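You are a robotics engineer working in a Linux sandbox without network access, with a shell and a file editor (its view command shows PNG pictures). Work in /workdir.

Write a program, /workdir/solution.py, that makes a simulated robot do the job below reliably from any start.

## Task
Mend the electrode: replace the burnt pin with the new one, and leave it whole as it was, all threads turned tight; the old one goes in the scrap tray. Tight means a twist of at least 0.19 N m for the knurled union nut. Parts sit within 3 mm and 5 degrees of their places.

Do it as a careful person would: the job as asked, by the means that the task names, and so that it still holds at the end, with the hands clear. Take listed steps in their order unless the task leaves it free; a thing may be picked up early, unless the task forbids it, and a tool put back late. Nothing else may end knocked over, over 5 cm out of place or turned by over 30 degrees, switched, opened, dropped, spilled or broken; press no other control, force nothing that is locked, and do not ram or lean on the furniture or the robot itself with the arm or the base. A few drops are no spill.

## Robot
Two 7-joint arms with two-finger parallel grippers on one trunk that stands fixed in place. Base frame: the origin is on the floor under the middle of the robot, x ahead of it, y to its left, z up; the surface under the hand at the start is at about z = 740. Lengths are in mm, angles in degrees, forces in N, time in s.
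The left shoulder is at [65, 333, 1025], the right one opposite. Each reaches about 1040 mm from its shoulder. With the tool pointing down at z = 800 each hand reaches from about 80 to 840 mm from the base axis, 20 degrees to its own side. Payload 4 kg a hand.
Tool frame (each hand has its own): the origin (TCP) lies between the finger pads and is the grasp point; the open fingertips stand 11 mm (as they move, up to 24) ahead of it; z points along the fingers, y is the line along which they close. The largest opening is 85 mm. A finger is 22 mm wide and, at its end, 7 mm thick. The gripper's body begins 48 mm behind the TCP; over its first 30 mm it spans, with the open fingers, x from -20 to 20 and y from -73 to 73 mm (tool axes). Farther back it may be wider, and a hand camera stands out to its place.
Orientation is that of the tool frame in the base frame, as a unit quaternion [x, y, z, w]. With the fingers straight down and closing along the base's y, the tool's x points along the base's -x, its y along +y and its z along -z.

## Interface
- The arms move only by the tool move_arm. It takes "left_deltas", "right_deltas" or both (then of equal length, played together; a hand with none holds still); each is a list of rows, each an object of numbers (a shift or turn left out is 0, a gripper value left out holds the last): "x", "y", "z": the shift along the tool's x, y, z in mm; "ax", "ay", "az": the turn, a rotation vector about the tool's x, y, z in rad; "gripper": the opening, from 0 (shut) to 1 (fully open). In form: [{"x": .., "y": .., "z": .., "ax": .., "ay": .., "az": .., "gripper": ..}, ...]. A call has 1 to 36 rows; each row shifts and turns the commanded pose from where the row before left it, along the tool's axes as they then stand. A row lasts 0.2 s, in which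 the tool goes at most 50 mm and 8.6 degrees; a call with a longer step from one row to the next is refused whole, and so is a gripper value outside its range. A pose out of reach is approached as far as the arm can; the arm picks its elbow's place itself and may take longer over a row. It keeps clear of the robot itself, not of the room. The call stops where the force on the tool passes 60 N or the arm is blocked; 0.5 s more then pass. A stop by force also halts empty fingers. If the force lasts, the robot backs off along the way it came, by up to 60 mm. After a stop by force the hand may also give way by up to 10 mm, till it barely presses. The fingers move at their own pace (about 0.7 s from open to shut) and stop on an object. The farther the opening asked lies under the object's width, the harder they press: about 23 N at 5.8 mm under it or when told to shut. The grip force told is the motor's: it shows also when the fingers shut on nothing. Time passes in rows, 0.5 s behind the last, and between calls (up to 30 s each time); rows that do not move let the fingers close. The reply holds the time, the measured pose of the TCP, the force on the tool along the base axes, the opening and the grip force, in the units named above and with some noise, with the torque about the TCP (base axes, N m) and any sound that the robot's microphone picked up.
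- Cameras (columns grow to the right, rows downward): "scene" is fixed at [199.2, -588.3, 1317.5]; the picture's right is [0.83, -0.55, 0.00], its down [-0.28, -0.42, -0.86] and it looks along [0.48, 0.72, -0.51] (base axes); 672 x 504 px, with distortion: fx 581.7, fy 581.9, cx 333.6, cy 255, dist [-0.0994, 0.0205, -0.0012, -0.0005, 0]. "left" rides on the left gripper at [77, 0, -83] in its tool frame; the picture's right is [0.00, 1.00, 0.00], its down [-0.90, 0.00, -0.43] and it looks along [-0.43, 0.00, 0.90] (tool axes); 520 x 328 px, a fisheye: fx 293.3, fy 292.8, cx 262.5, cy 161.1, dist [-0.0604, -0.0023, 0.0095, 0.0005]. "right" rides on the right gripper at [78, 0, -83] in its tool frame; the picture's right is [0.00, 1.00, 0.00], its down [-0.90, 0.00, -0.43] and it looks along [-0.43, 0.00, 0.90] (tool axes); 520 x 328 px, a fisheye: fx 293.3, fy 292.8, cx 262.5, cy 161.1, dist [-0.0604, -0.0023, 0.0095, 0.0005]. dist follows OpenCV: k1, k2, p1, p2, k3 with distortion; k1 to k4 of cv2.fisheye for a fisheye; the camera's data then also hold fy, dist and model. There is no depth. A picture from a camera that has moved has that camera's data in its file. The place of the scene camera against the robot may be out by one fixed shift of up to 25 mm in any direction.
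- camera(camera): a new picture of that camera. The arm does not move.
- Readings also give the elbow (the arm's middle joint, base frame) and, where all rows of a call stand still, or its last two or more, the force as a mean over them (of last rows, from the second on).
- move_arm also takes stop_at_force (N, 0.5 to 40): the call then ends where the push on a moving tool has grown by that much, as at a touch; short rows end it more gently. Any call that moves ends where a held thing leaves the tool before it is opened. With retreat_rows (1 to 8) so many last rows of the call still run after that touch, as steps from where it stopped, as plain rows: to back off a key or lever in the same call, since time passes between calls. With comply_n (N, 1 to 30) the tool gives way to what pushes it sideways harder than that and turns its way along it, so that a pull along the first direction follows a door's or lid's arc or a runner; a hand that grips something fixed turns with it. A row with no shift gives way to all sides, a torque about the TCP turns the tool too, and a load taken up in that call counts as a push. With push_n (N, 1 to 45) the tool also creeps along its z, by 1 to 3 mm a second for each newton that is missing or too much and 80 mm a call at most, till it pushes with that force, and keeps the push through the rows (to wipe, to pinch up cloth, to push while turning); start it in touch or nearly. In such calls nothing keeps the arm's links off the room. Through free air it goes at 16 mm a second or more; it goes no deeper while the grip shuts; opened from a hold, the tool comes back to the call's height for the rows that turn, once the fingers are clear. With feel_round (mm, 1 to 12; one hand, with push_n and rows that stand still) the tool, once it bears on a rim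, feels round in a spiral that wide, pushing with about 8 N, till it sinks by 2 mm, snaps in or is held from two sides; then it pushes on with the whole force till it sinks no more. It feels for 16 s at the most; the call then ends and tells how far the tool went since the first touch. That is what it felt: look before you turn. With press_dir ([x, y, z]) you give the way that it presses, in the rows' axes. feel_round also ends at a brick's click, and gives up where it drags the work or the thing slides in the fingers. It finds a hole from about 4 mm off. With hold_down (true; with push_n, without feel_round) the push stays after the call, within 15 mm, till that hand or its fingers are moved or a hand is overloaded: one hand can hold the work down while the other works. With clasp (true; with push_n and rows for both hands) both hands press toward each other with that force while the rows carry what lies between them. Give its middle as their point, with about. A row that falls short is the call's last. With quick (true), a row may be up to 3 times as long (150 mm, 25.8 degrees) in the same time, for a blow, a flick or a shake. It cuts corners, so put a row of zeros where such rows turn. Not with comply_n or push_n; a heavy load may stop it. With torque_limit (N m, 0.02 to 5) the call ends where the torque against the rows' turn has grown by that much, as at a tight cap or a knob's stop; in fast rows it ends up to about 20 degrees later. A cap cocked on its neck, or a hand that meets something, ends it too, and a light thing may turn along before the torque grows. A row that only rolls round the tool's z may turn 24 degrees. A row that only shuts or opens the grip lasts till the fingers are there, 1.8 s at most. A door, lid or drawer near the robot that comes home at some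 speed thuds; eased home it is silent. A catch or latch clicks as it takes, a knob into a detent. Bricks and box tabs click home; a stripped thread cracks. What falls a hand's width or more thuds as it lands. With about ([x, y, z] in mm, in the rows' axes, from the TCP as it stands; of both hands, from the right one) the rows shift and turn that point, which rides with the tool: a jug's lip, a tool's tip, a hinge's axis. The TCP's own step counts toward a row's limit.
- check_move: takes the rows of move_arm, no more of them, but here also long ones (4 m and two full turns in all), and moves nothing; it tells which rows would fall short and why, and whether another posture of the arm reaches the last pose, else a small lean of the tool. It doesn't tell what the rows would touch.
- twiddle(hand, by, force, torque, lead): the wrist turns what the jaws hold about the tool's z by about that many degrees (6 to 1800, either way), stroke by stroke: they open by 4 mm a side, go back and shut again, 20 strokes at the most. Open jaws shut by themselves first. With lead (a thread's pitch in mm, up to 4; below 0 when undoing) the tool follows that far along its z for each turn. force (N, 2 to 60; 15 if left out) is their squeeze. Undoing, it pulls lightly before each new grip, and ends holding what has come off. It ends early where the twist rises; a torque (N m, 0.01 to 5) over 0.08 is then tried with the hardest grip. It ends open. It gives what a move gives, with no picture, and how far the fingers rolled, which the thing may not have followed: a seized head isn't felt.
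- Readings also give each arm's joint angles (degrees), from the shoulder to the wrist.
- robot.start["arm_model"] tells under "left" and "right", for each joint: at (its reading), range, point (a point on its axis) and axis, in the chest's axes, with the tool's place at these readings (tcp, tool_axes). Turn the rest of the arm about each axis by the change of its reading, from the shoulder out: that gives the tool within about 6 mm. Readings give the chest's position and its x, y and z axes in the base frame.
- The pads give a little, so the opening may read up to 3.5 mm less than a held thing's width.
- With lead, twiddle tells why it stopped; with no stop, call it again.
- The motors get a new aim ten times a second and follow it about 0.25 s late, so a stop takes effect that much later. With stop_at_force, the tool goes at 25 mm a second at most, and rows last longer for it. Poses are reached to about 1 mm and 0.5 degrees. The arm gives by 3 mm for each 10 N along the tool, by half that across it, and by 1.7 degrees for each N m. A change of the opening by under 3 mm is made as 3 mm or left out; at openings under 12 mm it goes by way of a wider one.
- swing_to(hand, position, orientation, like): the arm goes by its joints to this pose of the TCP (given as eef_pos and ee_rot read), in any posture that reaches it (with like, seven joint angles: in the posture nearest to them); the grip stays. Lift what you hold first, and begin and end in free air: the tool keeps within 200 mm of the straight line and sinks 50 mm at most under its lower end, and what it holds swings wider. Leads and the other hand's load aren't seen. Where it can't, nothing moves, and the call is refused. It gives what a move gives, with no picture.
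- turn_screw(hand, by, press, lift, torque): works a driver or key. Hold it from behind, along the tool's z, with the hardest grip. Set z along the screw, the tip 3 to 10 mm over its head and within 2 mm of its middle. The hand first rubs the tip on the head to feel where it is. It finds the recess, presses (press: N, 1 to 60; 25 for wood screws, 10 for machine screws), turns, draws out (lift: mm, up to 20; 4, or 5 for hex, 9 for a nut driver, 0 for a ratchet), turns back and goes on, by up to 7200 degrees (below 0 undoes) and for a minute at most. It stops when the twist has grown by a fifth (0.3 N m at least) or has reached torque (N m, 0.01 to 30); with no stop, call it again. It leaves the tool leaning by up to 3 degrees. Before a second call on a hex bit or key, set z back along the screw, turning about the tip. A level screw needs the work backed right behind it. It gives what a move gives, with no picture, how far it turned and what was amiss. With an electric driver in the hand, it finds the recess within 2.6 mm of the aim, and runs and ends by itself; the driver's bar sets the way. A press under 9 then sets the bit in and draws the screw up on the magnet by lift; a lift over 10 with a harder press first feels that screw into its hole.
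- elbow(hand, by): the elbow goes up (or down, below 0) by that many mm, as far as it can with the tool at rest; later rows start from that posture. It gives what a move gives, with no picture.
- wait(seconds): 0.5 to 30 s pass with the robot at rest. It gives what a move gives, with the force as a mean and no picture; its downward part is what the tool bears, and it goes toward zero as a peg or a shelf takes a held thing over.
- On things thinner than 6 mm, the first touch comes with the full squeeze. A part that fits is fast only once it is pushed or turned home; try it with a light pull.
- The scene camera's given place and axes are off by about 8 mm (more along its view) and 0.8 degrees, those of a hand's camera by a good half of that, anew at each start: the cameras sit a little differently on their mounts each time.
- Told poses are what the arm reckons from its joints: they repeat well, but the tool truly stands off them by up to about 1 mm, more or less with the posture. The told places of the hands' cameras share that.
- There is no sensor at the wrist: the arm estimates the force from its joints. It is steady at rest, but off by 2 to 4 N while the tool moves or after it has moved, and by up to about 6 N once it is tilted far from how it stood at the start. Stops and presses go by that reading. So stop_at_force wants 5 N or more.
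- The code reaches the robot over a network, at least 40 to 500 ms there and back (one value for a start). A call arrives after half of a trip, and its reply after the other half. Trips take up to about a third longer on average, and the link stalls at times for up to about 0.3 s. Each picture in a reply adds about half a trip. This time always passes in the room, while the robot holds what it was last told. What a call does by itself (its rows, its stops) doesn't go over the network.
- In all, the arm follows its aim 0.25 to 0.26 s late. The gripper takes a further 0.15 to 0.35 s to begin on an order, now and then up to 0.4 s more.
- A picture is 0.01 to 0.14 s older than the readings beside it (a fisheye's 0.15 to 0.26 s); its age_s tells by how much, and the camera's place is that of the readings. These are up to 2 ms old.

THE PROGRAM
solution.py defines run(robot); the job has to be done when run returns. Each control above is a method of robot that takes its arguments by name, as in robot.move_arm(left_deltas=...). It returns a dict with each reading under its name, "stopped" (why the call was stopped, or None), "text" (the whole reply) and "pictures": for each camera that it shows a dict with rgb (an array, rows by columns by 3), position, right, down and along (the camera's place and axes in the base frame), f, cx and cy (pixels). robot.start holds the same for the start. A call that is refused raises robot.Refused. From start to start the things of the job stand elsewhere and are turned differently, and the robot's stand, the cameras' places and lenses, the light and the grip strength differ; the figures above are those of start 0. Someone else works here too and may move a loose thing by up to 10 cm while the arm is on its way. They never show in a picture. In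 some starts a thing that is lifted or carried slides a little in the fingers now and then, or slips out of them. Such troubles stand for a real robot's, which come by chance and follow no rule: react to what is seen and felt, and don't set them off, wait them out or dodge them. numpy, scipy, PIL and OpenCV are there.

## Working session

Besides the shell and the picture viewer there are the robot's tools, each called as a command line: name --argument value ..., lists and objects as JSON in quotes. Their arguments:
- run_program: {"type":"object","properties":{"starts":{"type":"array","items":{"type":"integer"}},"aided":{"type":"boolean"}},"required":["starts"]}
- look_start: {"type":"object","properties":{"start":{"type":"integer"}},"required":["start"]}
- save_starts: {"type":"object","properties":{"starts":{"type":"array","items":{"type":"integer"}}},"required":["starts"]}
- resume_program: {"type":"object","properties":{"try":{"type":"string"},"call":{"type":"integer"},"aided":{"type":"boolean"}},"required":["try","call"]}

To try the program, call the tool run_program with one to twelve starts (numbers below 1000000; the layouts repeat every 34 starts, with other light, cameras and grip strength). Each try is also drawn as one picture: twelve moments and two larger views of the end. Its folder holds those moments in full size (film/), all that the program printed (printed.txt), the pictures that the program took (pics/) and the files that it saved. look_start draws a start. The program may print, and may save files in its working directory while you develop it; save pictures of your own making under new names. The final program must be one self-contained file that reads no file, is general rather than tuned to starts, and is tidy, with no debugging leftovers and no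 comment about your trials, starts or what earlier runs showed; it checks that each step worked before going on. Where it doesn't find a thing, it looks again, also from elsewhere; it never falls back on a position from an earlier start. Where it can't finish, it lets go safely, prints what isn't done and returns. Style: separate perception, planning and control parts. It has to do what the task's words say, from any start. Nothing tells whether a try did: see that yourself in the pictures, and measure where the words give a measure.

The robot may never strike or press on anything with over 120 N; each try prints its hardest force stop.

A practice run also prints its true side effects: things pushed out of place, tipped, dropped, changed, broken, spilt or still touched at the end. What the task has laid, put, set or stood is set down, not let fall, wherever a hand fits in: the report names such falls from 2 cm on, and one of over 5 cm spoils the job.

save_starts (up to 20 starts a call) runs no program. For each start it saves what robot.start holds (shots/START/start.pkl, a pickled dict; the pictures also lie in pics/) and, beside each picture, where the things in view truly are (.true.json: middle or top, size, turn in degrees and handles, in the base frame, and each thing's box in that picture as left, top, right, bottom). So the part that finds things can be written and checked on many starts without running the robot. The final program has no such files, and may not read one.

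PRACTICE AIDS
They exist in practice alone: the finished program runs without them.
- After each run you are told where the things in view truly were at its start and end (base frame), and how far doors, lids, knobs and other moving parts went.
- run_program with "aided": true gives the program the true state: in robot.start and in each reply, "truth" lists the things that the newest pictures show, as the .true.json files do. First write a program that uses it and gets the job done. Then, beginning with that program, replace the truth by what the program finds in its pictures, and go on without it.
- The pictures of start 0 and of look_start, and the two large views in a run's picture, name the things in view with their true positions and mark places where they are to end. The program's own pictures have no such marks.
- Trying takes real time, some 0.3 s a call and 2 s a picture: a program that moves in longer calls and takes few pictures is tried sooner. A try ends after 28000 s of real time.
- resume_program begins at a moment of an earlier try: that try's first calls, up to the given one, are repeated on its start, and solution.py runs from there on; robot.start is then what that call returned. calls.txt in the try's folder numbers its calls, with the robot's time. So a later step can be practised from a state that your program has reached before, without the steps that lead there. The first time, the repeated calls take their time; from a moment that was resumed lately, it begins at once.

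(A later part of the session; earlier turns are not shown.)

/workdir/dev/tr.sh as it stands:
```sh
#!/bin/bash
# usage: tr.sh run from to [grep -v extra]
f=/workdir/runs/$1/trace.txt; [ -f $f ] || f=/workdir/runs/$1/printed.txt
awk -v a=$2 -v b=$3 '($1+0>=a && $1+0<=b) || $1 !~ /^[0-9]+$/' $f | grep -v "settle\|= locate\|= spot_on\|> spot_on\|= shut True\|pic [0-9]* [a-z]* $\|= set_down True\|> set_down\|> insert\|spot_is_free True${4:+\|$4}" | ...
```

```bash
cd /workdir/dev; ./tr.sh 016_start30 110 260 | cut -c1-210
```

```text
 111 243.6 > locate copper head
 113 245.4 = reach O(low=[600,150,910] side=-19 lean=-0) left j=[31,42,24,71,-17,69,12] 
 114 245.4 = find_part [(0.80,B(mid=[599.5,151,758] tilt=0.0 hd=36))] [('r head',[600,149,758],0,-79.0)]
 116 250.2 = reach O(low=[599.5,151,878] side=101 lean=-0) left j=[43,50,51,75,-39,72,-92] 
 117 250.2 = confirm_loose (0.80,B(mid=[599.9,150.4,758] tilt=0.0 hd=12)) [('r head',[600,149,758],0,-79.0)]
 117 250.2 > locate sleeve
 119 253.1 = reach O(low=[654.2,39.4,940.8] side=70 lean=24) left j=[25,57,34,42,-51,92,-72] 
 120 253.1 = find_on_electrode (0.76,B(mid=[640.2,1.2,848.7] tilt=0.0 hd=0)) [('sleeve',[640,1,849],0,-90.0)]
 120 253.1 > pick left sleeve (False,1,0,18)
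 123 258.3 = reach O(low=[640.3,1.2,869.8] side=10 lean=-0) left j=[39,59,39,36,-32,90,-27] 
 125 264.0 = creep True p=[639.9,1.4,869.4] F=[-0.6,-0.6,0.2] T=0.06 w=42.0 j7=-25.7 
 127 268.9 = creep True p=[640.2,1.6,925.3] F=[0.8,0,-1] T=0.00 w=23.5 j7=-28.0 
 129 271.1 = reach O(low=[622.1,-15,923.7] side=28 lean=0) left j=[43,58,41,41,-34,89,-45] 
 130 272.4 | move_arm heard: thud
 131 274.0 | move_arm heard: thud
 131 274.0 DROP sleeve 24
 132 275.7 = creep True p=[621.7,-15,939.9] F=[-0.4,0.6,0.1] T=0.02 w=31.7 j7=-46.7 
 132 275.7 > free_hand left
 134 277.9 = creep True p=[621.6,-15.1,939.7] F=[-0.5,0.6,0.1] T=0.01 w=49.7 j7=-46.7 
 134 277.9 PRINT Trying again,because DROP sleeve.
 134 277.9 > locate sleeve
 136 280.9 = reach O(low=[654.2,39.4,940.8] side=70 lean=24) left j=[26,57,36,41,-53,93,-72] 
 137 280.9 = find_on_electrode (0.00,B(mid=[640.3,1.2,848.3] tilt=0.0 hd=0)) []
 139 284.6 = reach O(low=[640.3,1.2,910] side=10 lean=-0) left j=[40,59,38,39,-32,87,-26] 
 140 284.6 = find_part [0] []
 140 284.6 > spot_askew sleeve
 142 286.6 = reach O(low=[640.3,1.2,981.4] side=10 lean=-0) left j=[37,58,40,26,-34,100,-30] 
 145 291.0 = reach O(low=[640.3,1.2,981.4] side=-110 lean=-0) left j=[34,57,25,26,-21,97,86] 
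 148 293.9 = reach O(low=[640.3,1.2,981.4] side=-50 lean=-0) left j=[36,58,33,26,-28,99,28] 
 149 293.9 = confirm_loose (0.00,B(mid=[641.1,-2,847.5] tilt=0.0 hd=-142)) []
 149 293.9 = find_askew (0.00,B(mid=[641.1,-2,847.5] tilt=0.0 hd=-142)) []
 149 293.9 = spot_askew (0.00,B(mid=[641.1,-2,847.5] tilt=0.0 hd=-142)) []
 151 300.1 = reach O(low=[530.5,64.6,1011.9] side=-30 lean=-25) left j=[61,20,43,99,-25,42,23] 
 152 300.1 = find_part [0] []
 154 302.3 = reach O(low=[597.5,192.6,1011.9] side=-15 lean=-25) left j=[47,23,47,96,-29,45,26] 
 155 302.3 = find_part [0] []
 157 305.6 = reach O(low=[598.7,-123,1011.9] side=-17 lean=-25) left j=[65,46,47,59,-27,62,-9] 
 158 305.6 = find_part [0] []
 160 309.7 = reach O(low=[334.4,212.1,1011.9] side=-24 lean=-25) left j=[84,-25,39,133,34,47,-39] 
 161 309.7 = find_part [0] []
 163 312.7 = reach O(low=[410.6,-39.5,1011.9] side=-72 lean=-25) left j=[166,-31,105,102,30,46,3] 
 164 312.7 = find_part [0] []
 166 317.5 = reach O(low=[607.6,538.6,1011.9] side=-28 lean=-25) left j=[110,-47,107,79,32,63,29] 
 167 317.5 = find_part [0] []
 170 327.6 = swing None p=[442.6,502.2,1045.1] F=[-0.1,0,0.2] T=-0.06 w=49.7 j7=0.4 
 172 329.6 = reach O(low=[596.2,-452.9,1011.9] side=-12 lean=-25) right j=[-17,18,-5,96,2,40,-1] 
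 173 329.6 = find_part [0] []
 176 332.7 = swing None p=[439.7,-503.3,1044.9] F=[2.6,-0.5,-2.7] T=0.02 w=85.2 j7=0.8 
 178 334.6 = reach O(low=[331.3,435.5,1011.9] side=21 lean=-25) left j=[-24,-17,-1,132,-2,39,3] 
 179 334.6 = find_part [0] []
 181 340.7 = reach O(low=[359.7,-391.1,1011.9] side=-45 lean=-25) left j=[-101,-59,-136,25,-29,77,-16] 
 182 340.7 = find_part [0] []
 184 344.9 = reach O(low=[573,40,1029.8] side=-30 lean=-15) left j=[-128,-34,-134,72,-29,69,23] 
 185 344.9 = find_part [0] []
 187 347.1 = reach O(low=[645,179.9,1029.8] side=-15 lean=-15) left j=[-143,-37,-130,68,-33,71,24] 
 188 347.1 = find_part [0] []
 190 350.3 = reach O(low=[555.4,-109.8,985.7] side=-17 lean=-35) left j=[-102,-42,-124,83,-32,37,-3] 
 191 350.3 = find_part [0] []
 193 353.4 = reach O(low=[450,160,1040] side=-4 lean=-0) left j=[-119,-25,-120,86,-21,80,4] 
 194 353.4 = find_part [0] []
 196 356.7 = reach O(low=[450,-160,1040] side=-12 lean=-0) left j=[-118,-52,-130,32,-38,103,-24] 
 197 356.7 = find_part [0] []
 199 361.7 = reach O(low=[644.2,463.3,1029.8] side=12 lean=-15) left j=[-166,-38,-123,70,-38,73,27] 
 200 361.7 = find_part [0] []
 203 371.0 = swing None p=[442.2,502.5,1045.1] F=[-0.4,0.4,0.6] T=-0.01 w=49.7 j7=0.5 
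 205 373.2 = reach O(low=[644.2,-463.4,1029.8] side=-12 lean=-15) right j=[-15,30,-3,70,2,64,-1] 
 206 373.2 = find_part [0] []
 209 376.5 = swing None p=[439.5,-503.3,1044.7] F=[-0.3,-0.3,-1.5] T=-0.09 w=85.2 j7=1.4 
 211 377.7 = reach O(low=[450,480,1040] side=21 lean=-0) left j=[-23,15,-3,89,0,75,0] 
 212 377.7 = find_part [0] []
 214 383.9 = reach O(low=[376.1,-324.6,985.7] side=-65 lean=-35) left j=[46,42,-33,73,37,37,-25] 
 215 383.9 = find_part [0] []
 217 388.5 = reach O(low=[614.1,-30,940.8] side=-130 lean=24) left j=[33,59,-37,40,54,93,73] 
 218 388.5 = find_on_electrode (0.00,B(mid=[640.3,1.2,848.5] tilt=0.0 hd=0)) []
 218 388.5 > spot_askew sleeve
 220 393.1 = reach O(low=[640.3,1.2,981.4] side=-70 lean=-0) left j=[22,60,-37,24,32,99,32] 
 223 397.6 = reach O(low=[640.3,1.2,981.4] side=50 lean=-0) left j=[25,59,-23,24,20,98,-84] 
 226 400.5 = reach O(low=[640.3,1.2,981.4] side=-10 lean=-0) left j=[24,59,-28,24,25,98,-25] 
 227 400.5 = confirm_loose (0.00,B(mid=[643.9,0.4,848] tilt=0.0 hd=108)) []
 227 400.5 = find_askew (0.00,B(mid=[643.9,0.4,848] tilt=0.0 hd=108)) []
 227 400.5 = spot_askew (0.00,B(mid=[643.9,0.4,848] tilt=0.0 hd=108)) []
 227 400.5 > spot_askew sleeve
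 229 406.0 = reach O(low=[616,-215.4,875.9] side=-24 lean=-15) left j=[42,69,-27,22,32,76,-29] 
 232 408.6 = reach O(low=[564.2,-222.4,849.2] side=-4 lean=-42) left j=[60,57,0,66,54,44,-93] 
 235 414.1 = reach O(low=[636,-148.2,849.2] side=-84 lean=-42) left j=[2,73,-65,64,38,39,38] 
 236 414.1 = confirm_loose (0.00,B(mid=[639.9,-214.4,757.9] tilt=90.0 hd=18)) []
 236 414.1 = find_askew (0.00,B(mid=[639.9,-214.4,757.9] tilt=90.0 hd=18)) []
 236 414.1 = spot_askew (0.00,B(mid=[639.9,-214.4,757.9] tilt=90.0 hd=18)) []
 236 414.1 > spot_askew sleeve
 238 420.1 = reach O(low=[640.3,1.2,880] side=-70 lean=-0) left j=[16,64,-45,41,40,85,24] 
 241 424.7 = reach O(low=[640.3,1.2,880] side=50 lean=-0) left j=[21,60,-27,41,23,81,-89] 
 244 430.1 = reach O(low=[561.2,15.1,849.2] side=-10 lean=-42) left j=[30,39,-17,113,108,32,-131] 
 245 430.1 = find_askew (0.00,None) []
 245 430.1 = spot_askew (0.00,None) []
 245 430.1 ! locate Trouble the sleeve is nowhere to be seen
 245 430.1 PRINT Stopped,because the sleeve is nowhere to be seen. Not done: take off the sleeve; put the burnt pin in the scrap tray; set the new pin in the holder; put the sleeve back; put the copper head bac
 245 430.1 > withdraw
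 245 430.1 > free_hand left
 247 436.7 = creep True p=[561.3,15.3,930.4] F=[0.5,0.6,-1.3] T=0.02 w=67.7 j7=-106.2 
 250 442.9 = swing None p=[441.7,502,1044.6] F=[0.3,0,-0.6] T=-0.01 w=67.7 j7=-0.1 
```

View /workdir/runs/016_start30/film.png

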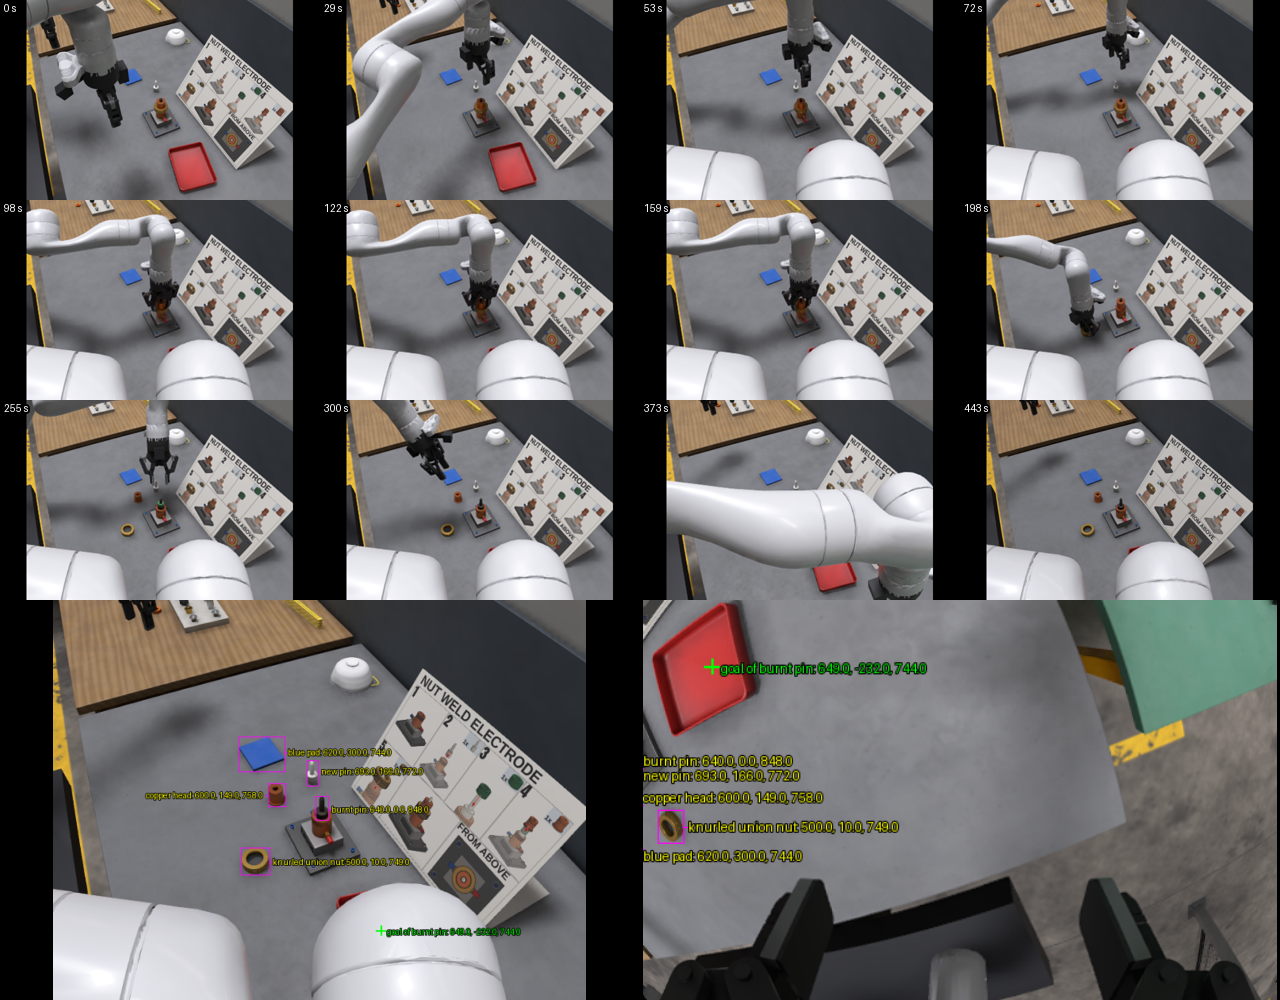

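```bash
cd /workdir/dev; ./tr.sh 016_start25 385 480 | cut -c1-200
```

```text
 386 649.5 = reach O(low=[539.7,-129.7,777] side=-44 lean=6) left j=[42,66,-7,30,6,89,-1] 
 387 649.5 pic 75 left held B(mid=[540.1,-129.8,831.4] tilt=89.8 hd=136) in hand B(mid=[2.3,0,17.6] tilt=84.0 hd=180)[('r head',[540,-129,831],90,46.0)]
 388 655.3 = creep True p=[539.5,-129.5,777] F=[0.6,0.9,1.3] T=0.28 w=30.7 j7=-1.8 
 390 657.6 > locate copper head
 392 659.2 = reach O(low=[540,-130,910] side=-44 lean=-0) left j=[41,57,-7,39,6,83,-2] 
 393 659.2 = find_part [(0.78,B(mid=[540.2,-131.1,757.7] tilt=96.0 hd=135))] [('r head',[540,-130,758],96,52.0)]
 395 663.8 = reach O(low=[540.2,-131.1,877.7] side=-164 lean=-0) left j=[35,60,-28,42,24,81,110] 
 396 663.8 = confirm_loose (0.76,B(mid=[539.7,-130.9,757.8] tilt=95.9 hd=136)) [('r head',[540,-130,758],96,52.0)]
 396 663.8 > pick left copper head (False,1,0,18)
 398 669.8 = reach O(low=[526.3,-117.9,765.1] side=-44 lean=-55) left j=[15,59,-41,116,-21,-47,46] 
 401 675.1 = creep True p=[526,-117,764.6] F=[-1.2,0.2,1] T=0.02 w=50.5 j7=44.9 
 403 679.9 = creep True p=[526.6,-116.8,815.1] F=[-1.3,-1,-1.1] T=-0.13 w=30.7 j7=46.1 
 403 679.9 > put left copper head (False,1,0,18)
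 403 679.9 ! reach Mishap the left arm found no free way
 403 679.9 ! put Mishap the left arm found no free way
 403 679.9 > free_hand left
 404 684.3 = creep True p=[526.2,-117.1,764.8] F=[-0.6,-0.5,2.7] T=-0.06 w=30.7 j7=45.1 
 406 692.9 = creep True p=[525,-115.5,930.3] F=[-0.3,1.1,0.4] T=-0.06 w=48.4 j7=50.9 
 406 692.9 PRINT Trying again,because the left arm found no free way.
 406 692.9 > withdraw
 406 692.9 > free_hand left
 408 695.2 = creep True p=[525,-115.5,930.3] F=[-0.2,1.1,0.4] T=-0.08 w=66.3 j7=50.8 
 409 698.2 = creep True p=[525.1,-115.5,980] F=[-1.3,0.3,0.4] T=-0.21 w=66.3 j7=54.1 
 410 704.0 = swing None p=[438.2,502.6,1045] F=[0.5,-0.2,0.9] T=-0.09 w=66.3 j7=1.0 
 410 704.0 > locate copper head
 412 708.9 = reach O(low=[526.6,-116.8,910] side=-24 lean=-0) left j=[37,54,-17,47,14,80,-26] 
 413 708.9 = find_part [(0.78,B(mid=[541,-130.9,757.7] tilt=96.0 hd=135))] [('r head',[540,-131,757],96,52.0)]
 415 713.5 = reach O(low=[541,-130.9,877.7] side=-144 lean=-0) left j=[32,62,-38,42,33,82,86] 
 416 713.5 = confirm_loose (0.71,B(mid=[540.2,-131.4,757.8] tilt=96.0 hd=136)) [('r head',[540,-131,757],96,52.0)]
 416 713.5 > locate sleeve
 418 715.9 = reach O(low=[614.2,-31.2,940.3] side=-130 lean=24) left j=[36,57,-24,41,44,89,76] 
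 419 715.9 = find_on_electrode (0.77,B(mid=[640.4,-0.1,848.1] tilt=0.0 hd=0)) [('sleeve',[640,0,849],180,74.0)]
 419 715.9 > locate copper head
 421 718.9 = reach O(low=[540.2,-131.4,910] side=-84 lean=-0) left j=[35,60,-31,38,27,86,30] 
 422 718.9 = find_part [(0.79,B(mid=[539.7,-132.3,757.7] tilt=96.0 hd=136))] [('r head',[540,-131,757],96,52.0)]
 424 723.5 = reach O(low=[539.7,-132.3,877.7] side=36 lean=-0) left j=[40,58,-11,42,9,79,-83] 
 425 723.5 = confirm_loose (0.72,B(mid=[540.2,-131.2,757.8] tilt=95.9 hd=136)) [('r head',[540,-131,757],96,52.0)]
 425 723.5 > pick left copper head (False,1,0,18)
 426 725.4 ! reach Mishap the left arm found no free way
 426 725.4 ! pick Mishap the left arm found no free way
 426 725.4 > free_hand left
 428 729.8 = creep True p=[540,-132.2,930.6] F=[0,0.7,0.3] T=0.05 w=68.5 j7=-82.8 
 428 729.8 PRINT Trying again,because the left arm found no free way.
 428 729.8 > withdraw
 428 729.8 > free_hand left
 430 731.9 = creep True p=[540.1,-132.2,930.6] F=[0,0.8,0.4] T=0.06 w=85.2 j7=-82.8 
 433 737.5 = swing None p=[438.7,502.7,1045] F=[0,0.4,0.9] T=0.14 w=85.2 j7=0.3 
 433 737.5 > locate copper head
 435 742.5 = reach O(low=[540.2,-131.2,910] side=-24 lean=-0) left j=[38,58,-17,38,14,84,-25] 
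 436 742.5 = find_part [(0.80,B(mid=[540.7,-131.1,757.7] tilt=96.0 hd=135))] [('r head',[540,-131,757],96,52.0)]
 438 747.0 = reach O(low=[540.7,-131.1,877.7] side=-144 lean=-0) left j=[32,62,-37,42,33,82,87] 
 439 747.0 = confirm_loose (0.67,B(mid=[540.4,-131.6,757.8] tilt=96.0 hd=136)) [('r head',[540,-131,757],96,52.0)]
 439 747.0 > pick left copper head (False,1,0,18)
 442 754.0 = reach O(low=[526.9,-118.8,765.1] side=-44 lean=-55) left j=[27,52,-22,116,-13,-43,25] 
 445 759.3 = creep True p=[526,-117.3,764.6] F=[-1.2,-0.4,1.4] T=0.10 w=50.5 j7=24.6 
 447 763.6 = creep True p=[525.2,-117.7,815.4] F=[-0.3,0.1,-2.5] T=-0.15 w=30.7 j7=24.9 
 447 763.6 > put left copper head (False,1,0,18)
 447 763.6 ! reach Mishap the left arm found no free way
 447 763.6 ! put Mishap the left arm found no free way
 447 763.6 > free_hand left
 448 768.3 = creep True p=[525.4,-117.5,765.5] F=[-0.8,0.2,-0.7] T=-0.10 w=30.7 j7=24.0 
 450 777.2 = creep True p=[525.2,-116.9,931.1] F=[-1.6,-0.1,-0.8] T=-0.15 w=48.4 j7=27.5 
 450 777.2 PRINT Trying again,because the left arm found no free way.
 450 777.2 > locate copper head
 452 780.2 = reach O(low=[525.2,-117.7,910] side=-44 lean=-0) left j=[48,52,14,48,-11,79,6] 
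 453 780.2 = find_part [(0.77,B(mid=[539.7,-132.6,757.7] tilt=96.0 hd=136))] [('r head',[540,-131,757],96,52.0)]
 455 784.9 = reach O(low=[539.7,-132.6,877.7] side=76 lean=-0) left j=[54,59,33,43,-29,82,-107] 
 456 784.9 = confirm_loose (0.75,B(mid=[539.8,-131.8,757.8] tilt=96.0 hd=136)) [('r head',[540,-131,757],96,52.0)]
 456 784.9 > locate sleeve
 458 787.8 = reach O(low=[654.2,38.2,940.3] side=70 lean=24) left j=[22,56,23,41,-42,90,-76] 
 459 787.8 = find_on_electrode (0.77,B(mid=[640.3,-0.1,849.6] tilt=0.0 hd=0)) [('sleeve',[640,0,849],180,74.0)]
 459 787.8 > locate copper head
 461 791.7 = reach O(low=[539.8,-131.8,910] side=-4 lean=-0) left j=[51,57,24,39,-20,85,-31] 
 462 791.7 = find_part [(0.77,B(mid=[540.7,-131.5,757.7] tilt=96.0 hd=136))] [('r head',[540,-131,757],96,52.0)]
 464 796.3 = reach O(low=[540.7,-131.5,877.7] side=-124 lean=-0) left j=[44,57,2,43,-2,78,81] 
 465 796.3 = confirm_loose (0.75,B(mid=[540.1,-131.8,757.8] tilt=95.9 hd=136)) [('r head',[540,-131,757],96,52.0)]
 465 796.3 > pick left copper head (False,1,0,18)
 465 796.3 ! reach Mishap the left arm found no free way
 465 796.3 ! pick Mishap the left arm found no free way
 465 796.3 > free_hand left
 467 801.3 = creep True p=[540.6,-131.4,929.7] F=[-0.4,-0.1,-0.3] T=-0.04 w=66.3 j7=81.1 
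 467 801.3 PRINT Trying again,because the left arm found no free way.
 467 801.3 > locate copper head
 469 803.9 = reach O(low=[540.1,-131.8,910] side=-64 lean=-0) left j=[47,57,11,39,-9,84,24] 
 470 803.9 = find_part [(0.78,B(mid=[540.2,-132.1,757.7] tilt=96.0 hd=136))] [('r head',[540,-131,757],96,52.0)]
 472 808.5 = reach O(low=[540.2,-132.1,877.7] side=56 lean=-0) left j=[54,59,32,44,-27,81,-87] 
 473 808.5 = confirm_loose (0.68,B(mid=[539.8,-131.8,757.8] tilt=96.0 hd=137)) [('r head',[540,-131,757],96,52.0)]
 476 816.9 = swing None p=[438.7,502.7,1044.6] F=[-0.9,-0.2,0.5] T=0.19 w=66.3 j7=0.9 
 476 816.9 > pick right copper head (False,1,0,18)
 479 821.9 = reach O(low=[526.2,-119.1,765.1] side=-43 lean=-55) right j=[81,61,44,101,28,36,-121] 
```

```bash
cd /workdir/dev; ./tr.sh 016_start27 415 560 'find_part\|reach O' | cut -c1-200
```

```text
 415 855.2 = swing None p=[440.1,-502.9,1044.5] F=[2.4,-1.5,-1.9] T=-0.11 w=85.1 j7=0.7 
 415 855.2 > locate union nut
 418 859.9 = find_on_electrode (0.13,B(mid=[641.5,1.2,845.9] tilt=0.0 hd=0)) [('on nut',[636,-1,859],38,135.0)]
 421 865.5 > spot_askew union nut
 430 880.5 = confirm_loose (0.45,B(mid=[638.4,-0.3,856] tilt=0.0 hd=-87)) [('on nut',[636,-1,859],38,135.0)]
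 430 880.5 = find_askew (0.85,B(mid=[638,-0.4,857.8] tilt=39.1 hd=-160)) [12.1s] [('on nut',[636,-1,859],38,135.0)]
 430 880.5 = spot_askew (0.85,B(mid=[638,-0.4,857.8] tilt=39.1 hd=-160)) [('on nut',[636,-1,859],38,135.0)]
 430 880.5 > pick right union nut (False,1,0,18)
 436 906.6 = creep True p=[641.9,1.3,874.3] F=[0.9,-0.2,-1.2] T=0.06 w=70.4 j7=-12.8 
 438 912.5 = creep True p=[642.2,1.1,940] F=[0.6,-0.8,-3] T=-0.00 w=52.0 j7=-11.9 
 438 912.5 > put right union nut (False,1,0,18)
 438 912.5 ! put Mishap there is no place to set the union nut down
 438 912.5 > free_hand right
 439 918.8 | move_arm stopped in row 25 (right hand): the force on the tool changed by as much as was asked; the commanded pose now lies on the row's line,as far along as the tool got
 439 918.8 = creep False p=[641.8,1,874.3] F=[0.7,-0.2,-0.9] T=0.13 w=52.0 j7=-12.6 
 441 923.6 = creep True p=[642.1,1.1,929.8] F=[0.9,-0.9,-1.9] T=0.03 w=70.4 j7=-12.0 
 441 923.6 PRINT Trying again,because there is no place to set the union nut down.
 441 923.6 > locate union nut
 444 928.9 = find_on_electrode (0.15,B(mid=[641.5,1.2,846.1] tilt=0.0 hd=0)) [('on nut',[636,-1,859],38,135.0)]
 447 934.4 > spot_askew union nut
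 456 950.1 = confirm_loose (0.48,B(mid=[638.3,-0.3,856.2] tilt=0.0 hd=-103)) [('on nut',[636,-1,859],38,135.0)]
 456 950.1 = find_askew (0.86,B(mid=[638,-0.3,857.7] tilt=39.3 hd=-160)) [11.6s] [('on nut',[636,-1,859],38,135.0)]
 456 950.1 = spot_askew (0.86,B(mid=[638,-0.3,857.7] tilt=39.3 hd=-160)) [('on nut',[636,-1,859],38,135.0)]
 456 950.1 > pick right union nut (False,1,0,18)
 461 974.6 = creep True p=[641.9,1.6,873.4] F=[0.3,-0.3,-2.2] T=0.09 w=70.4 j7=-12.6 
 463 980.3 = creep True p=[642.2,1.7,939.8] F=[1,-0.7,-2.3] T=-0.16 w=52.0 j7=-11.8 
 463 980.3 > put right union nut (False,1,0,18)
 463 980.3 ! put Mishap there is no place to set the union nut down
 463 980.3 > free_hand right
 464 986.7 | move_arm stopped in row 25 (right hand): the force on the tool changed by as much as was asked; the commanded pose now lies on the row's line,as far along as the tool got
 464 986.7 = creep False p=[641.8,1.4,873.5] F=[0.1,-2.3,-0.3] T=0.04 w=52.0 j7=-12.4 
 466 991.4 = creep True p=[641.8,1.6,930.4] F=[0.1,-1.6,-3.2] T=-0.11 w=70.7 j7=-11.9 
 466 991.4 PRINT Trying again,because there is no place to set the union nut down.
 466 991.4 > withdraw
 466 991.4 > free_hand right
 468 994.0 = creep True p=[641.7,1.5,930.1] F=[0.2,-1.9,-3] T=-0.11 w=85.1 j7=-11.9 
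 471 1000.0 = swing None p=[439.8,-503.3,1044.9] F=[0.7,-1.6,-0.6] T=-0.03 w=85.1 j7=0.9 
 471 1000.0 > locate union nut
 474 1004.9 = find_on_electrode (0.13,B(mid=[641.5,1.2,845.8] tilt=0.0 hd=0)) [('on nut',[636,-1,859],38,135.0)]
 477 1010.8 > spot_askew union nut
 486 1026.5 = confirm_loose (0.49,B(mid=[638.2,0.2,855.9] tilt=0.0 hd=41)) [('on nut',[636,-1,859],38,135.0)]
 486 1026.5 = find_askew (0.84,B(mid=[637.7,0.1,857.2] tilt=39.3 hd=-158)) [('on nut',[636,-1,859],38,135.0)]
 486 1026.5 = spot_askew (0.84,B(mid=[637.7,0.1,857.2] tilt=39.3 hd=-158)) [('on nut',[636,-1,859],38,135.0)]
 486 1026.5 > pick right union nut (False,1,0,18)
 492 1048.3 = creep True p=[641.9,0.1,874.3] F=[0.9,-1,-1.4] T=0.03 w=70.4 j7=-11.2 
 494 1054.2 = creep True p=[641.6,1,940.1] F=[1,-1.5,-2.9] T=-0.18 w=52.0 j7=-10.5 
 494 1054.2 > put right union nut (False,1,0,18)
 494 1054.2 ! put Mishap there is no place to set the union nut down
 494 1054.2 > free_hand right
 495 1060.6 | move_arm stopped in row 25 (right hand): the force on the tool changed by as much as was asked; the commanded pose now lies on the row's line,as far along as the tool got
 495 1060.6 = creep False p=[641.8,0.8,874.6] F=[0.9,-1.2,-0.3] T=-0.07 w=52.0 j7=-11.8 
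 497 1065.3 = creep True p=[641.6,0.8,929.5] F=[0.3,-0.8,-1.3] T=-0.21 w=70.7 j7=-11.1 
 497 1065.3 PRINT Trying again,because there is no place to set the union nut down.
 497 1065.3 > locate union nut
 500 1071.0 = find_on_electrode (0.22,B(mid=[641.5,1.2,845.8] tilt=0.0 hd=0)) [('on nut',[636,-1,859],38,135.0)]
 503 1075.4 > spot_askew union nut
 512 1091.3 = confirm_loose (0.56,B(mid=[637.8,-0.6,856.6] tilt=0.0 hd=41)) [('on nut',[636,-1,859],38,135.0)]
 512 1091.3 = find_askew (0.85,B(mid=[638,-0.6,857.5] tilt=38.9 hd=-160)) [('on nut',[636,-1,859],38,135.0)]
 512 1091.3 = spot_askew (0.85,B(mid=[638,-0.6,857.5] tilt=38.9 hd=-160)) [('on nut',[636,-1,859],38,135.0)]
 512 1091.3 > pick right union nut (False,1,0,18)
 517 1111.5 = creep True p=[640.9,1,874.4] F=[3.5,-1.2,-1.7] T=0.11 w=70.4 j7=-14.2 
 519 1117.3 = creep True p=[641.1,1.4,939.8] F=[0.8,-1.4,-2.9] T=-0.17 w=52.0 j7=-13.1 
 519 1117.3 > put right union nut (False,1,0,18)
 519 1117.3 ! put Mishap there is no place to set the union nut down
 519 1117.3 > free_hand right
 520 1123.6 | move_arm stopped in row 25 (right hand): the force on the tool changed by as much as was asked; the commanded pose now lies on the row's line,as far along as the tool got
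 520 1123.6 = creep False p=[641.2,0.6,874.6] F=[0.8,-1.9,-1.2] T=0.02 w=52.0 j7=-14.7 
 522 1128.3 = creep True p=[641.2,1,929.7] F=[1.8,0.4,-1.2] T=-0.05 w=70.4 j7=-13.7 
 522 1128.3 PRINT Trying again,because there is no place to set the union nut down.
 522 1128.3 > withdraw
 522 1128.3 > free_hand right
 524 1130.9 = creep True p=[641.3,1,929.6] F=[1.9,0.4,-1.5] T=-0.05 w=85.1 j7=-13.7 
 527 1136.5 = swing None p=[440.2,-503.7,1044.3] F=[0,-0.8,-1.2] T=0.01 w=85.1 j7=0.6 
 527 1136.5 > locate union nut
 530 1141.3 = find_on_electrode (0.13,B(mid=[641.5,1.2,844.7] tilt=0.0 hd=0)) [('on nut',[636,-1,859],38,135.0)]
 533 1147.1 > spot_askew union nut
 542 1162.6 = confirm_loose (0.47,B(mid=[638.2,0.1,855.8] tilt=0.0 hd=-104)) [('on nut',[636,-1,859],38,135.0)]
 542 1162.6 = find_askew (0.85,B(mid=[637.9,-0.1,857.5] tilt=38.9 hd=-159)) [11.1s] [('on nut',[636,-1,859],38,135.0)]
 542 1162.6 = spot_askew (0.85,B(mid=[637.9,-0.1,857.5] tilt=38.9 hd=-159)) [('on nut',[636,-1,859],38,135.0)]
 542 1162.6 > pick right union nut (False,1,0,18)
 548 1187.8 = creep True p=[641.2,0.3,874] F=[1.1,-0.2,0.4] T=0.06 w=70.4 j7=-11.9 
 550 1192.6 | move_arm stopped in row 10 (right hand): the held thing left the tool; the commanded pose is now the measured one
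 550 1192.6 ! creep Mishap the union nut slipped out of the fingers
 550 1192.6 ! pick Mishap the union nut slipped out of the fingers
 550 1192.6 > free_hand right
 552 1195.7 = creep True p=[641.3,1.2,930.1] F=[0.4,-1.6,-1.3] T=-0.02 w=49.9 j7=-11.3 
 552 1195.7 PRINT Trying again,because the union nut slipped out of the fingers.
 552 1195.7 > locate union nut
 555 1201.0 = find_on_electrode (0.02,B(mid=[641.4,1.2,837] tilt=0.0 hd=0)) [('on nut',[636,0,859],38,133.0)]
 558 1206.5 > spot_askew union nut
```

```bash
cd /workdir/dev; grep -n "DROP \|PRINT" ../runs/016_start31/trace.txt | cut -c1-160;  ./tr.sh 016_start31 325 560 'find_part \[0\|reach O\|creep True\|swing\|free_hand\|spot_askew\|confirm' | cut -c1-180
```

```text
136: 133  256.3 DROP sleeve 10
140: 136  260.0 PRINT Trying again, because DROP sleeve.
167: 162  298.8 DROP burnt pin 4
171: 165  303.1 PRINT Trying again, because DROP nt pin.
204: 191  345.1 PRINT Trying again, because the burnt pin slipped out of the fingers.
264: 252  441.4 DROP new pin 16
268: 255  445.5 PRINT Trying again, because DROP ew pin.
311: 300  525.0 DROP new pin 16
315: 303  529.1 PRINT Trying again, because DROP ew pin.
341: 329  574.9 DROP new pin 6
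345: 332  579.0 PRINT Trying again, because DROP ew pin.
559: 524  919.6 PRINT Trying again, because the copper head slipped out of the fingers.
765: 716 1180.8 PRINT Trying again, because the new pin is no longer where it was.
 329 574.9 DROP new pin 6
 332 579.0 PRINT Trying again,because DROP ew pin.
 332 579.0 > withdraw
 337 586.3 > locate new pin
 340 590.3 = find_on_electrode (0.25,B(mid=[689.1,49.8,857] tilt=0.0 hd=0)) [('ew pin',[707,49,836],102,81.0)]
 352 604.3 = find_askew (0.72,B(mid=[705.7,48.6,836.1] tilt=99.9 hd=-4)) [13.3s] [('ew pin',[707,49,836],102,81.0)]
 352 604.3 > pick left new pin (False,1,0,18)
 360 631.4 > put left new pin (False,1,0,18)
 363 635.7 pic 63 left held B(mid=[579.3,-30,823.1] tilt=89.9 hd=85) in hand B(mid=[-7.5,0,19.5] tilt=67.8 hd=0)[('ew pin',[579,-32,823],92,174.0)]
 364 641.7 | move_arm stopped in row 26 (left hand): the force on the tool changed by as much as was asked; the commanded pose now lies on the row's line,as far along as the tool g
 364 641.7 = creep False p=[579.2,-29.9,773.1] F=[3.6,2.4,-0.8] T=-0.06 w=9.9 j7=-128.5 
 366 643.8 > locate new pin
 369 648.1 = find_part [(0.81,B(mid=[574.1,-32.4,752] tilt=90.0 hd=84))] [('ew pin',[576,-32,752],90,174.0)]
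 372 653.0 > pick left new pin (False,1,0,18)
 379 665.8 > put left new pin (False,1,0,18)
 382 669.5 pic 67 left held B(mid=[579.9,-30.1,844.5] tilt=0.3 hd=-113) in hand B(mid=[1.1,0,27.4] tilt=145.1 hd=-180)[('ew pin',[580,-30,845],0,159.0)]
 385 677.9 > locate new pin
 388 681.0 = find_part [(0.67,B(mid=[578.4,-30.8,772] tilt=0.0 hd=179)) (0.50,B(mid=[664.6,-9.3,752] tilt=90.0 hd=-14))] [('ew pin',[580,-30,772],0,159.0)]
 391 685.9 > pick left new pin (False,1,0,18)
 398 698.2 > put left new pin (False,1,0,18)
 401 700.7 pic 71 left held B(mid=[688.5,49.9,889.9] tilt=0.1 hd=81) in hand B(mid=[0.1,0,20.9] tilt=179.9 hd=180)[('ew pin',[689,50,890],0,150.0)]
 401 700.7 = slide_in_hand -1.25 [('ew pin',[689,50,890],0,150.0)]
 403 706.0 | move_arm stopped in row 17 (left hand): the force on the tool changed by as much as was asked; the commanded pose now lies on the row's line,as far along as the tool g
 403 706.0 = creep False p=[689,49.9,869.2] F=[2.6,-0.2,0.2] T=-0.01 w=9.9 j7=-5.3 
 403 706.0 = insert True [('ew pin',[689,50,890],0,150.0)]
 405 708.3 > locate new pin
 408 713.4 = find_on_electrode (0.75,B(mid=[689,49.8,846.3] tilt=0.0 hd=0)) [('ew pin',[690,50,848],0,150.0)]
 408 713.4 > locate sleeve
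 411 719.6 = find_part [(0.69,B(mid=[682.8,-188.5,752] tilt=90.0 hd=20))] [('sleeve',[683,-188,752],90,-70.0)]
 417 729.0 > pick right sleeve (False,1,0,18)
 425 741.4 > put right sleeve (False,1,0,18)
 428 744.3 pic 76 right held B(mid=[579.9,-30.7,825.1] tilt=90.1 hd=-150) in hand B(mid=[7.2,0,16.5] tilt=90.0 hd=-180)[('sleeve',[579,-31,825],90,-60.0)]
 431 752.5 > locate sleeve
 437 762.0 = find_part [(0.76,B(mid=[592.3,-58.1,752] tilt=90.0 hd=31))] [('sleeve',[595,-56,752],90,-59.0)]
 440 766.5 > pick left sleeve (False,1,0,18)
 448 778.0 > put left sleeve (False,1,0,18)
 451 780.2 pic 80 left held B(mid=[580,-30,824] tilt=90.2 hd=165) in hand B(mid=[-6.6,0,16] tilt=90.1 hd=-0)[('sleeve',[583,-31,821],90,-104.0)]
 452 786.2 | move_arm stopped in row 26 (left hand): the force on the tool changed by as much as was asked; the commanded pose now lies on the row's line,as far along as the tool g
 452 786.2 = creep False p=[573.9,-28.5,770.8] F=[1.7,0.9,1.8] T=-0.05 w=23.2 j7=135.1 
 454 788.4 > locate sleeve
 457 792.6 = find_part [(0.73,B(mid=[581.6,-30.8,752] tilt=90.0 hd=-11))] [('sleeve',[583,-30,752],90,-105.0)]
 460 797.0 > pick left sleeve (False,1,0,18)
 467 810.2 > put left sleeve (False,1,0,18)
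 470 816.2 pic 84 left held B(mid=[580.7,-29.8,819.6] tilt=0.1 hd=-27) in hand B(mid=[1.4,0,25.6] tilt=145.2 hd=180)[('sleeve',[581,-30,818],179,-81.0)]
 473 824.7 > locate sleeve
 476 828.7 = find_part [(0.78,B(mid=[579.3,-30.2,747] tilt=0.0 hd=5))] [('sleeve',[581,-30,747],180,-81.0)]
 479 833.6 > pick left sleeve (False,1,0,18)
 486 844.0 > put left sleeve (False,1,0,18)
 489 847.3 pic 88 left held B(mid=[689,50.2,902.5] tilt=0.2 hd=133) in hand B(mid=[0.1,0,21] tilt=179.9 hd=180)[('sleeve',[689,50,903],180,-71.0)]
 489 847.3 = slide_in_hand 0.13 [('sleeve',[689,50,903],180,-71.0)]
 491 853.2 | move_arm stopped in row 20 (left hand): the force on the tool changed by as much as was asked; the commanded pose now lies on the row's line,as far along as the tool g
 491 853.2 = creep False p=[688.8,49.9,869.9] F=[1.2,-0.5,1.1] T=0.15 w=23.5 j7=33.7 
 491 853.2 = insert True [('sleeve',[689,50,903],180,-71.0)]
 493 855.5 > locate sleeve
 496 859.6 = find_on_electrode (0.77,B(mid=[689,49.9,847.2] tilt=0.0 hd=0)) [('sleeve',[689,50,849],180,-70.0)]
 496 859.6 > locate copper head
 499 863.8 = find_part [(0.83,B(mid=[660.3,209.4,758] tilt=0.0 hd=68))] [('r head',[662,210,758],0,-56.0)]
 502 868.4 > pick left copper head (False,1,0,18)
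 510 882.9 > put left copper head (False,1,0,18)
 513 886.4 pic 93 left held B(mid=[688.3,49.8,927.3] tilt=0.3 hd=62) in hand B(mid=[-1.7,0,18.4] tilt=167.8 hd=0)[('r head',[689,50,928],0,-89.0)]
 513 886.4 = slide_in_hand 0.90 [('r head',[689,50,928],0,-89.0)]
 515 893.1 | move_arm stopped in row 22 (left hand): the force on the tool changed by as much as was asked; the commanded pose now lies on the row's line,as far along as the tool g
 515 893.1 = creep False p=[690.5,49.5,895.1] F=[-0.2,-0.4,-2.5] T=-0.19 w=31.9 j7=-3.5 
 516 893.1 pic 94 left held B(mid=[689.1,50,876.6] tilt=11.7 hd=-24) in hand B(mid=[-1.6,0.2,18.4] tilt=167.8 hd=-0)[('r head',[690,50,877],12,-90.0)]
 516 893.1 = slide_in_hand 0.03 [('r head',[690,50,877],12,-90.0)]
 517 905.0 | move_arm the left tool went since the first touch: [1,3.6,-6.4] stopped in row 3 (left hand): it sank and bears again,or is held from two sides; the commanded pose is 
 517 905.0 = feel_in None p=[691.2,53,888.9] F=[0.3,-0.1,-3.4] T=-0.18 w=31.6 j7=-2.5 
 518 907.0 | move_arm stopped in row 7 (left hand): the force on the tool changed by as much as was asked; the commanded pose now lies on the row's line,as far along as the tool go
 518 907.0 = creep False p=[690.6,51.4,877.1] F=[0.4,-0.8,-2.1] T=-0.18 w=31.6 j7=-2.6 
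 519 907.0 pic 95 left held B(mid=[689.1,51.7,858.6] tilt=11.7 hd=-22) in hand B(mid=[-1.6,0.2,18.4] tilt=167.8 hd=-0)[('r head',[691,51,859],1,-94.0)]
 519 907.0 = slide_in_hand 0.82 [('r head',[691,51,859],1,-94.0)]
 520 911.0 = insert False [('r head',[691,51,859],1,-94.0)]
 522 914.4 | move_arm heard: thud stopped in row 12 (left hand): the held thing left the tool; the commanded pose is now the measured one
 522 914.4 ! reach Mishap the copper head slipped out of the fingers
 522 914.4 ! put Mishap the copper head slipped out of the fingers
 524 919.6 PRINT Trying again,because the copper head slipped out of the fingers.
 524 919.6 > locate copper head
 527 920.8 = find_part [(0.85,B(mid=[634.5,215.7,758] tilt=0.0 hd=75))] [('r head',[636,217,758],0,-97.0)]
 530 925.0 > locate sleeve
 533 927.6 = find_on_electrode (0.12,B(mid=[689,49.9,848.8] tilt=0.0 hd=0)) [('sleeve',[684,36,854],147,-57.0)]
 545 939.0 = find_askew (0.56,B(mid=[682.5,36,853.1] tilt=148.6 hd=66)) [('sleeve',[684,36,854],147,-57.0)]
```

```bash
cd /workdir/dev; ./tr.sh 016_start4 335 365 | cut -c1-230
```

```text
 335 579.2 = reach O(low=[563.3,297.7,861.2] side=8 lean=-42) right j=[72,64,25,49,17,45,-68] 
 336 579.2 = confirm_loose (0.73,B(mid=[642.2,309.3,772] tilt=0.0 hd=103)) [('ew pin',[642,310,772],0,16.0)]
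 339 587.9 = swing None p=[438.5,-502.3,1045.3] F=[1.3,0.2,-0.3] T=0.04 w=33.6 j7=0.7 
 339 587.9 > pick left new pin (False,1,0,18)
 342 592.6 = reach O(low=[640.2,308.6,795.5] side=17 lean=-12) left j=[3,41,0,87,7,40,-26] 
 345 598.2 = creep True p=[638.7,308.3,795.8] F=[-0.4,0.6,1.4] T=0.18 w=33.6 j7=-27.2 
 347 602.3 = creep True p=[638.9,308.5,844.6] F=[1.7,1.2,-1.5] T=-0.16 w=10.1 j7=-26.4 
 347 602.3 > put left new pin (False,1,0,18)
 349 606.7 = reach O(low=[638.3,-99.4,871.7] side=-17 lean=-12) left j=[35,56,-8,41,12,71,-25] 
 350 606.7 pic 67 left held B(mid=[640.6,-100.4,891.5] tilt=0.1 hd=-102) in hand B(mid=[-2.9,0,23.9] tilt=167.8 hd=0)[('ew pin',[642,-101,892],0,-18.0)]
 350 606.7 = slide_in_hand 2.27 [('ew pin',[642,-101,892],0,-18.0)]
 351 608.7 | move_arm left hand out of reach,approached as far as the arm can: row 2 (row 2: joint 4 at its end (1 is at the shoulder); short by 2.0 mm and 3.0 degrees)
 352 609.6 | move_arm left hand out of reach,approached as far as the arm can: row 1 (row 1: joint 4 at its end (1 is at the shoulder); short by 2.0 mm and 3.0 degrees)
 352 609.6 ! insert Mishap the left arm did not get where it was sent
 352 609.6 ! put Mishap the left arm did not get where it was sent
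 352 609.6 > free_hand left
 353 613.2 | move_arm stopped in row 15 (left hand): the force on the tool changed by as much as was asked; the commanded pose now lies on the row's line,as far along as the tool got
 353 613.2 = creep False p=[640.3,-99.7,884.9] F=[-0.1,1.2,1.4] T=0.16 w=10.1 j7=-21.2 
 355 617.5 = creep True p=[638.7,-98.8,928.7] F=[0.3,1.4,0.2] T=-0.05 w=27.7 j7=-19.9 
 355 617.5 PRINT Trying again,because the left arm did not get where it was sent.
 355 617.5 > locate new pin
 358 624.1 = swing None p=[441.1,503.3,1044.6] F=[0.3,-0.3,1.1] T=0.01 w=27.7 j7=1.3 
 360 627.8 = reach O(low=[661.9,-134.5,939] side=-58 lean=24) right j=[6,59,-2,35,-19,95,-66] 
 361 627.8 = find_on_electrode (0.29,B(mid=[640.4,-100,853.4] tilt=0.0 hd=0)) [('ew pin',[660,-102,845],71,14.0)]
 363 631.6 = reach O(low=[641,-99.9,910] side=2 lean=-0) right j=[20,49,-3,54,2,75,-21] 
 364 631.6 = find_part [(0.52,B(mid=[601.9,-79,752] tilt=90.0 hd=-91))] [('ew pin',[660,-102,845],71,14.0)]
```

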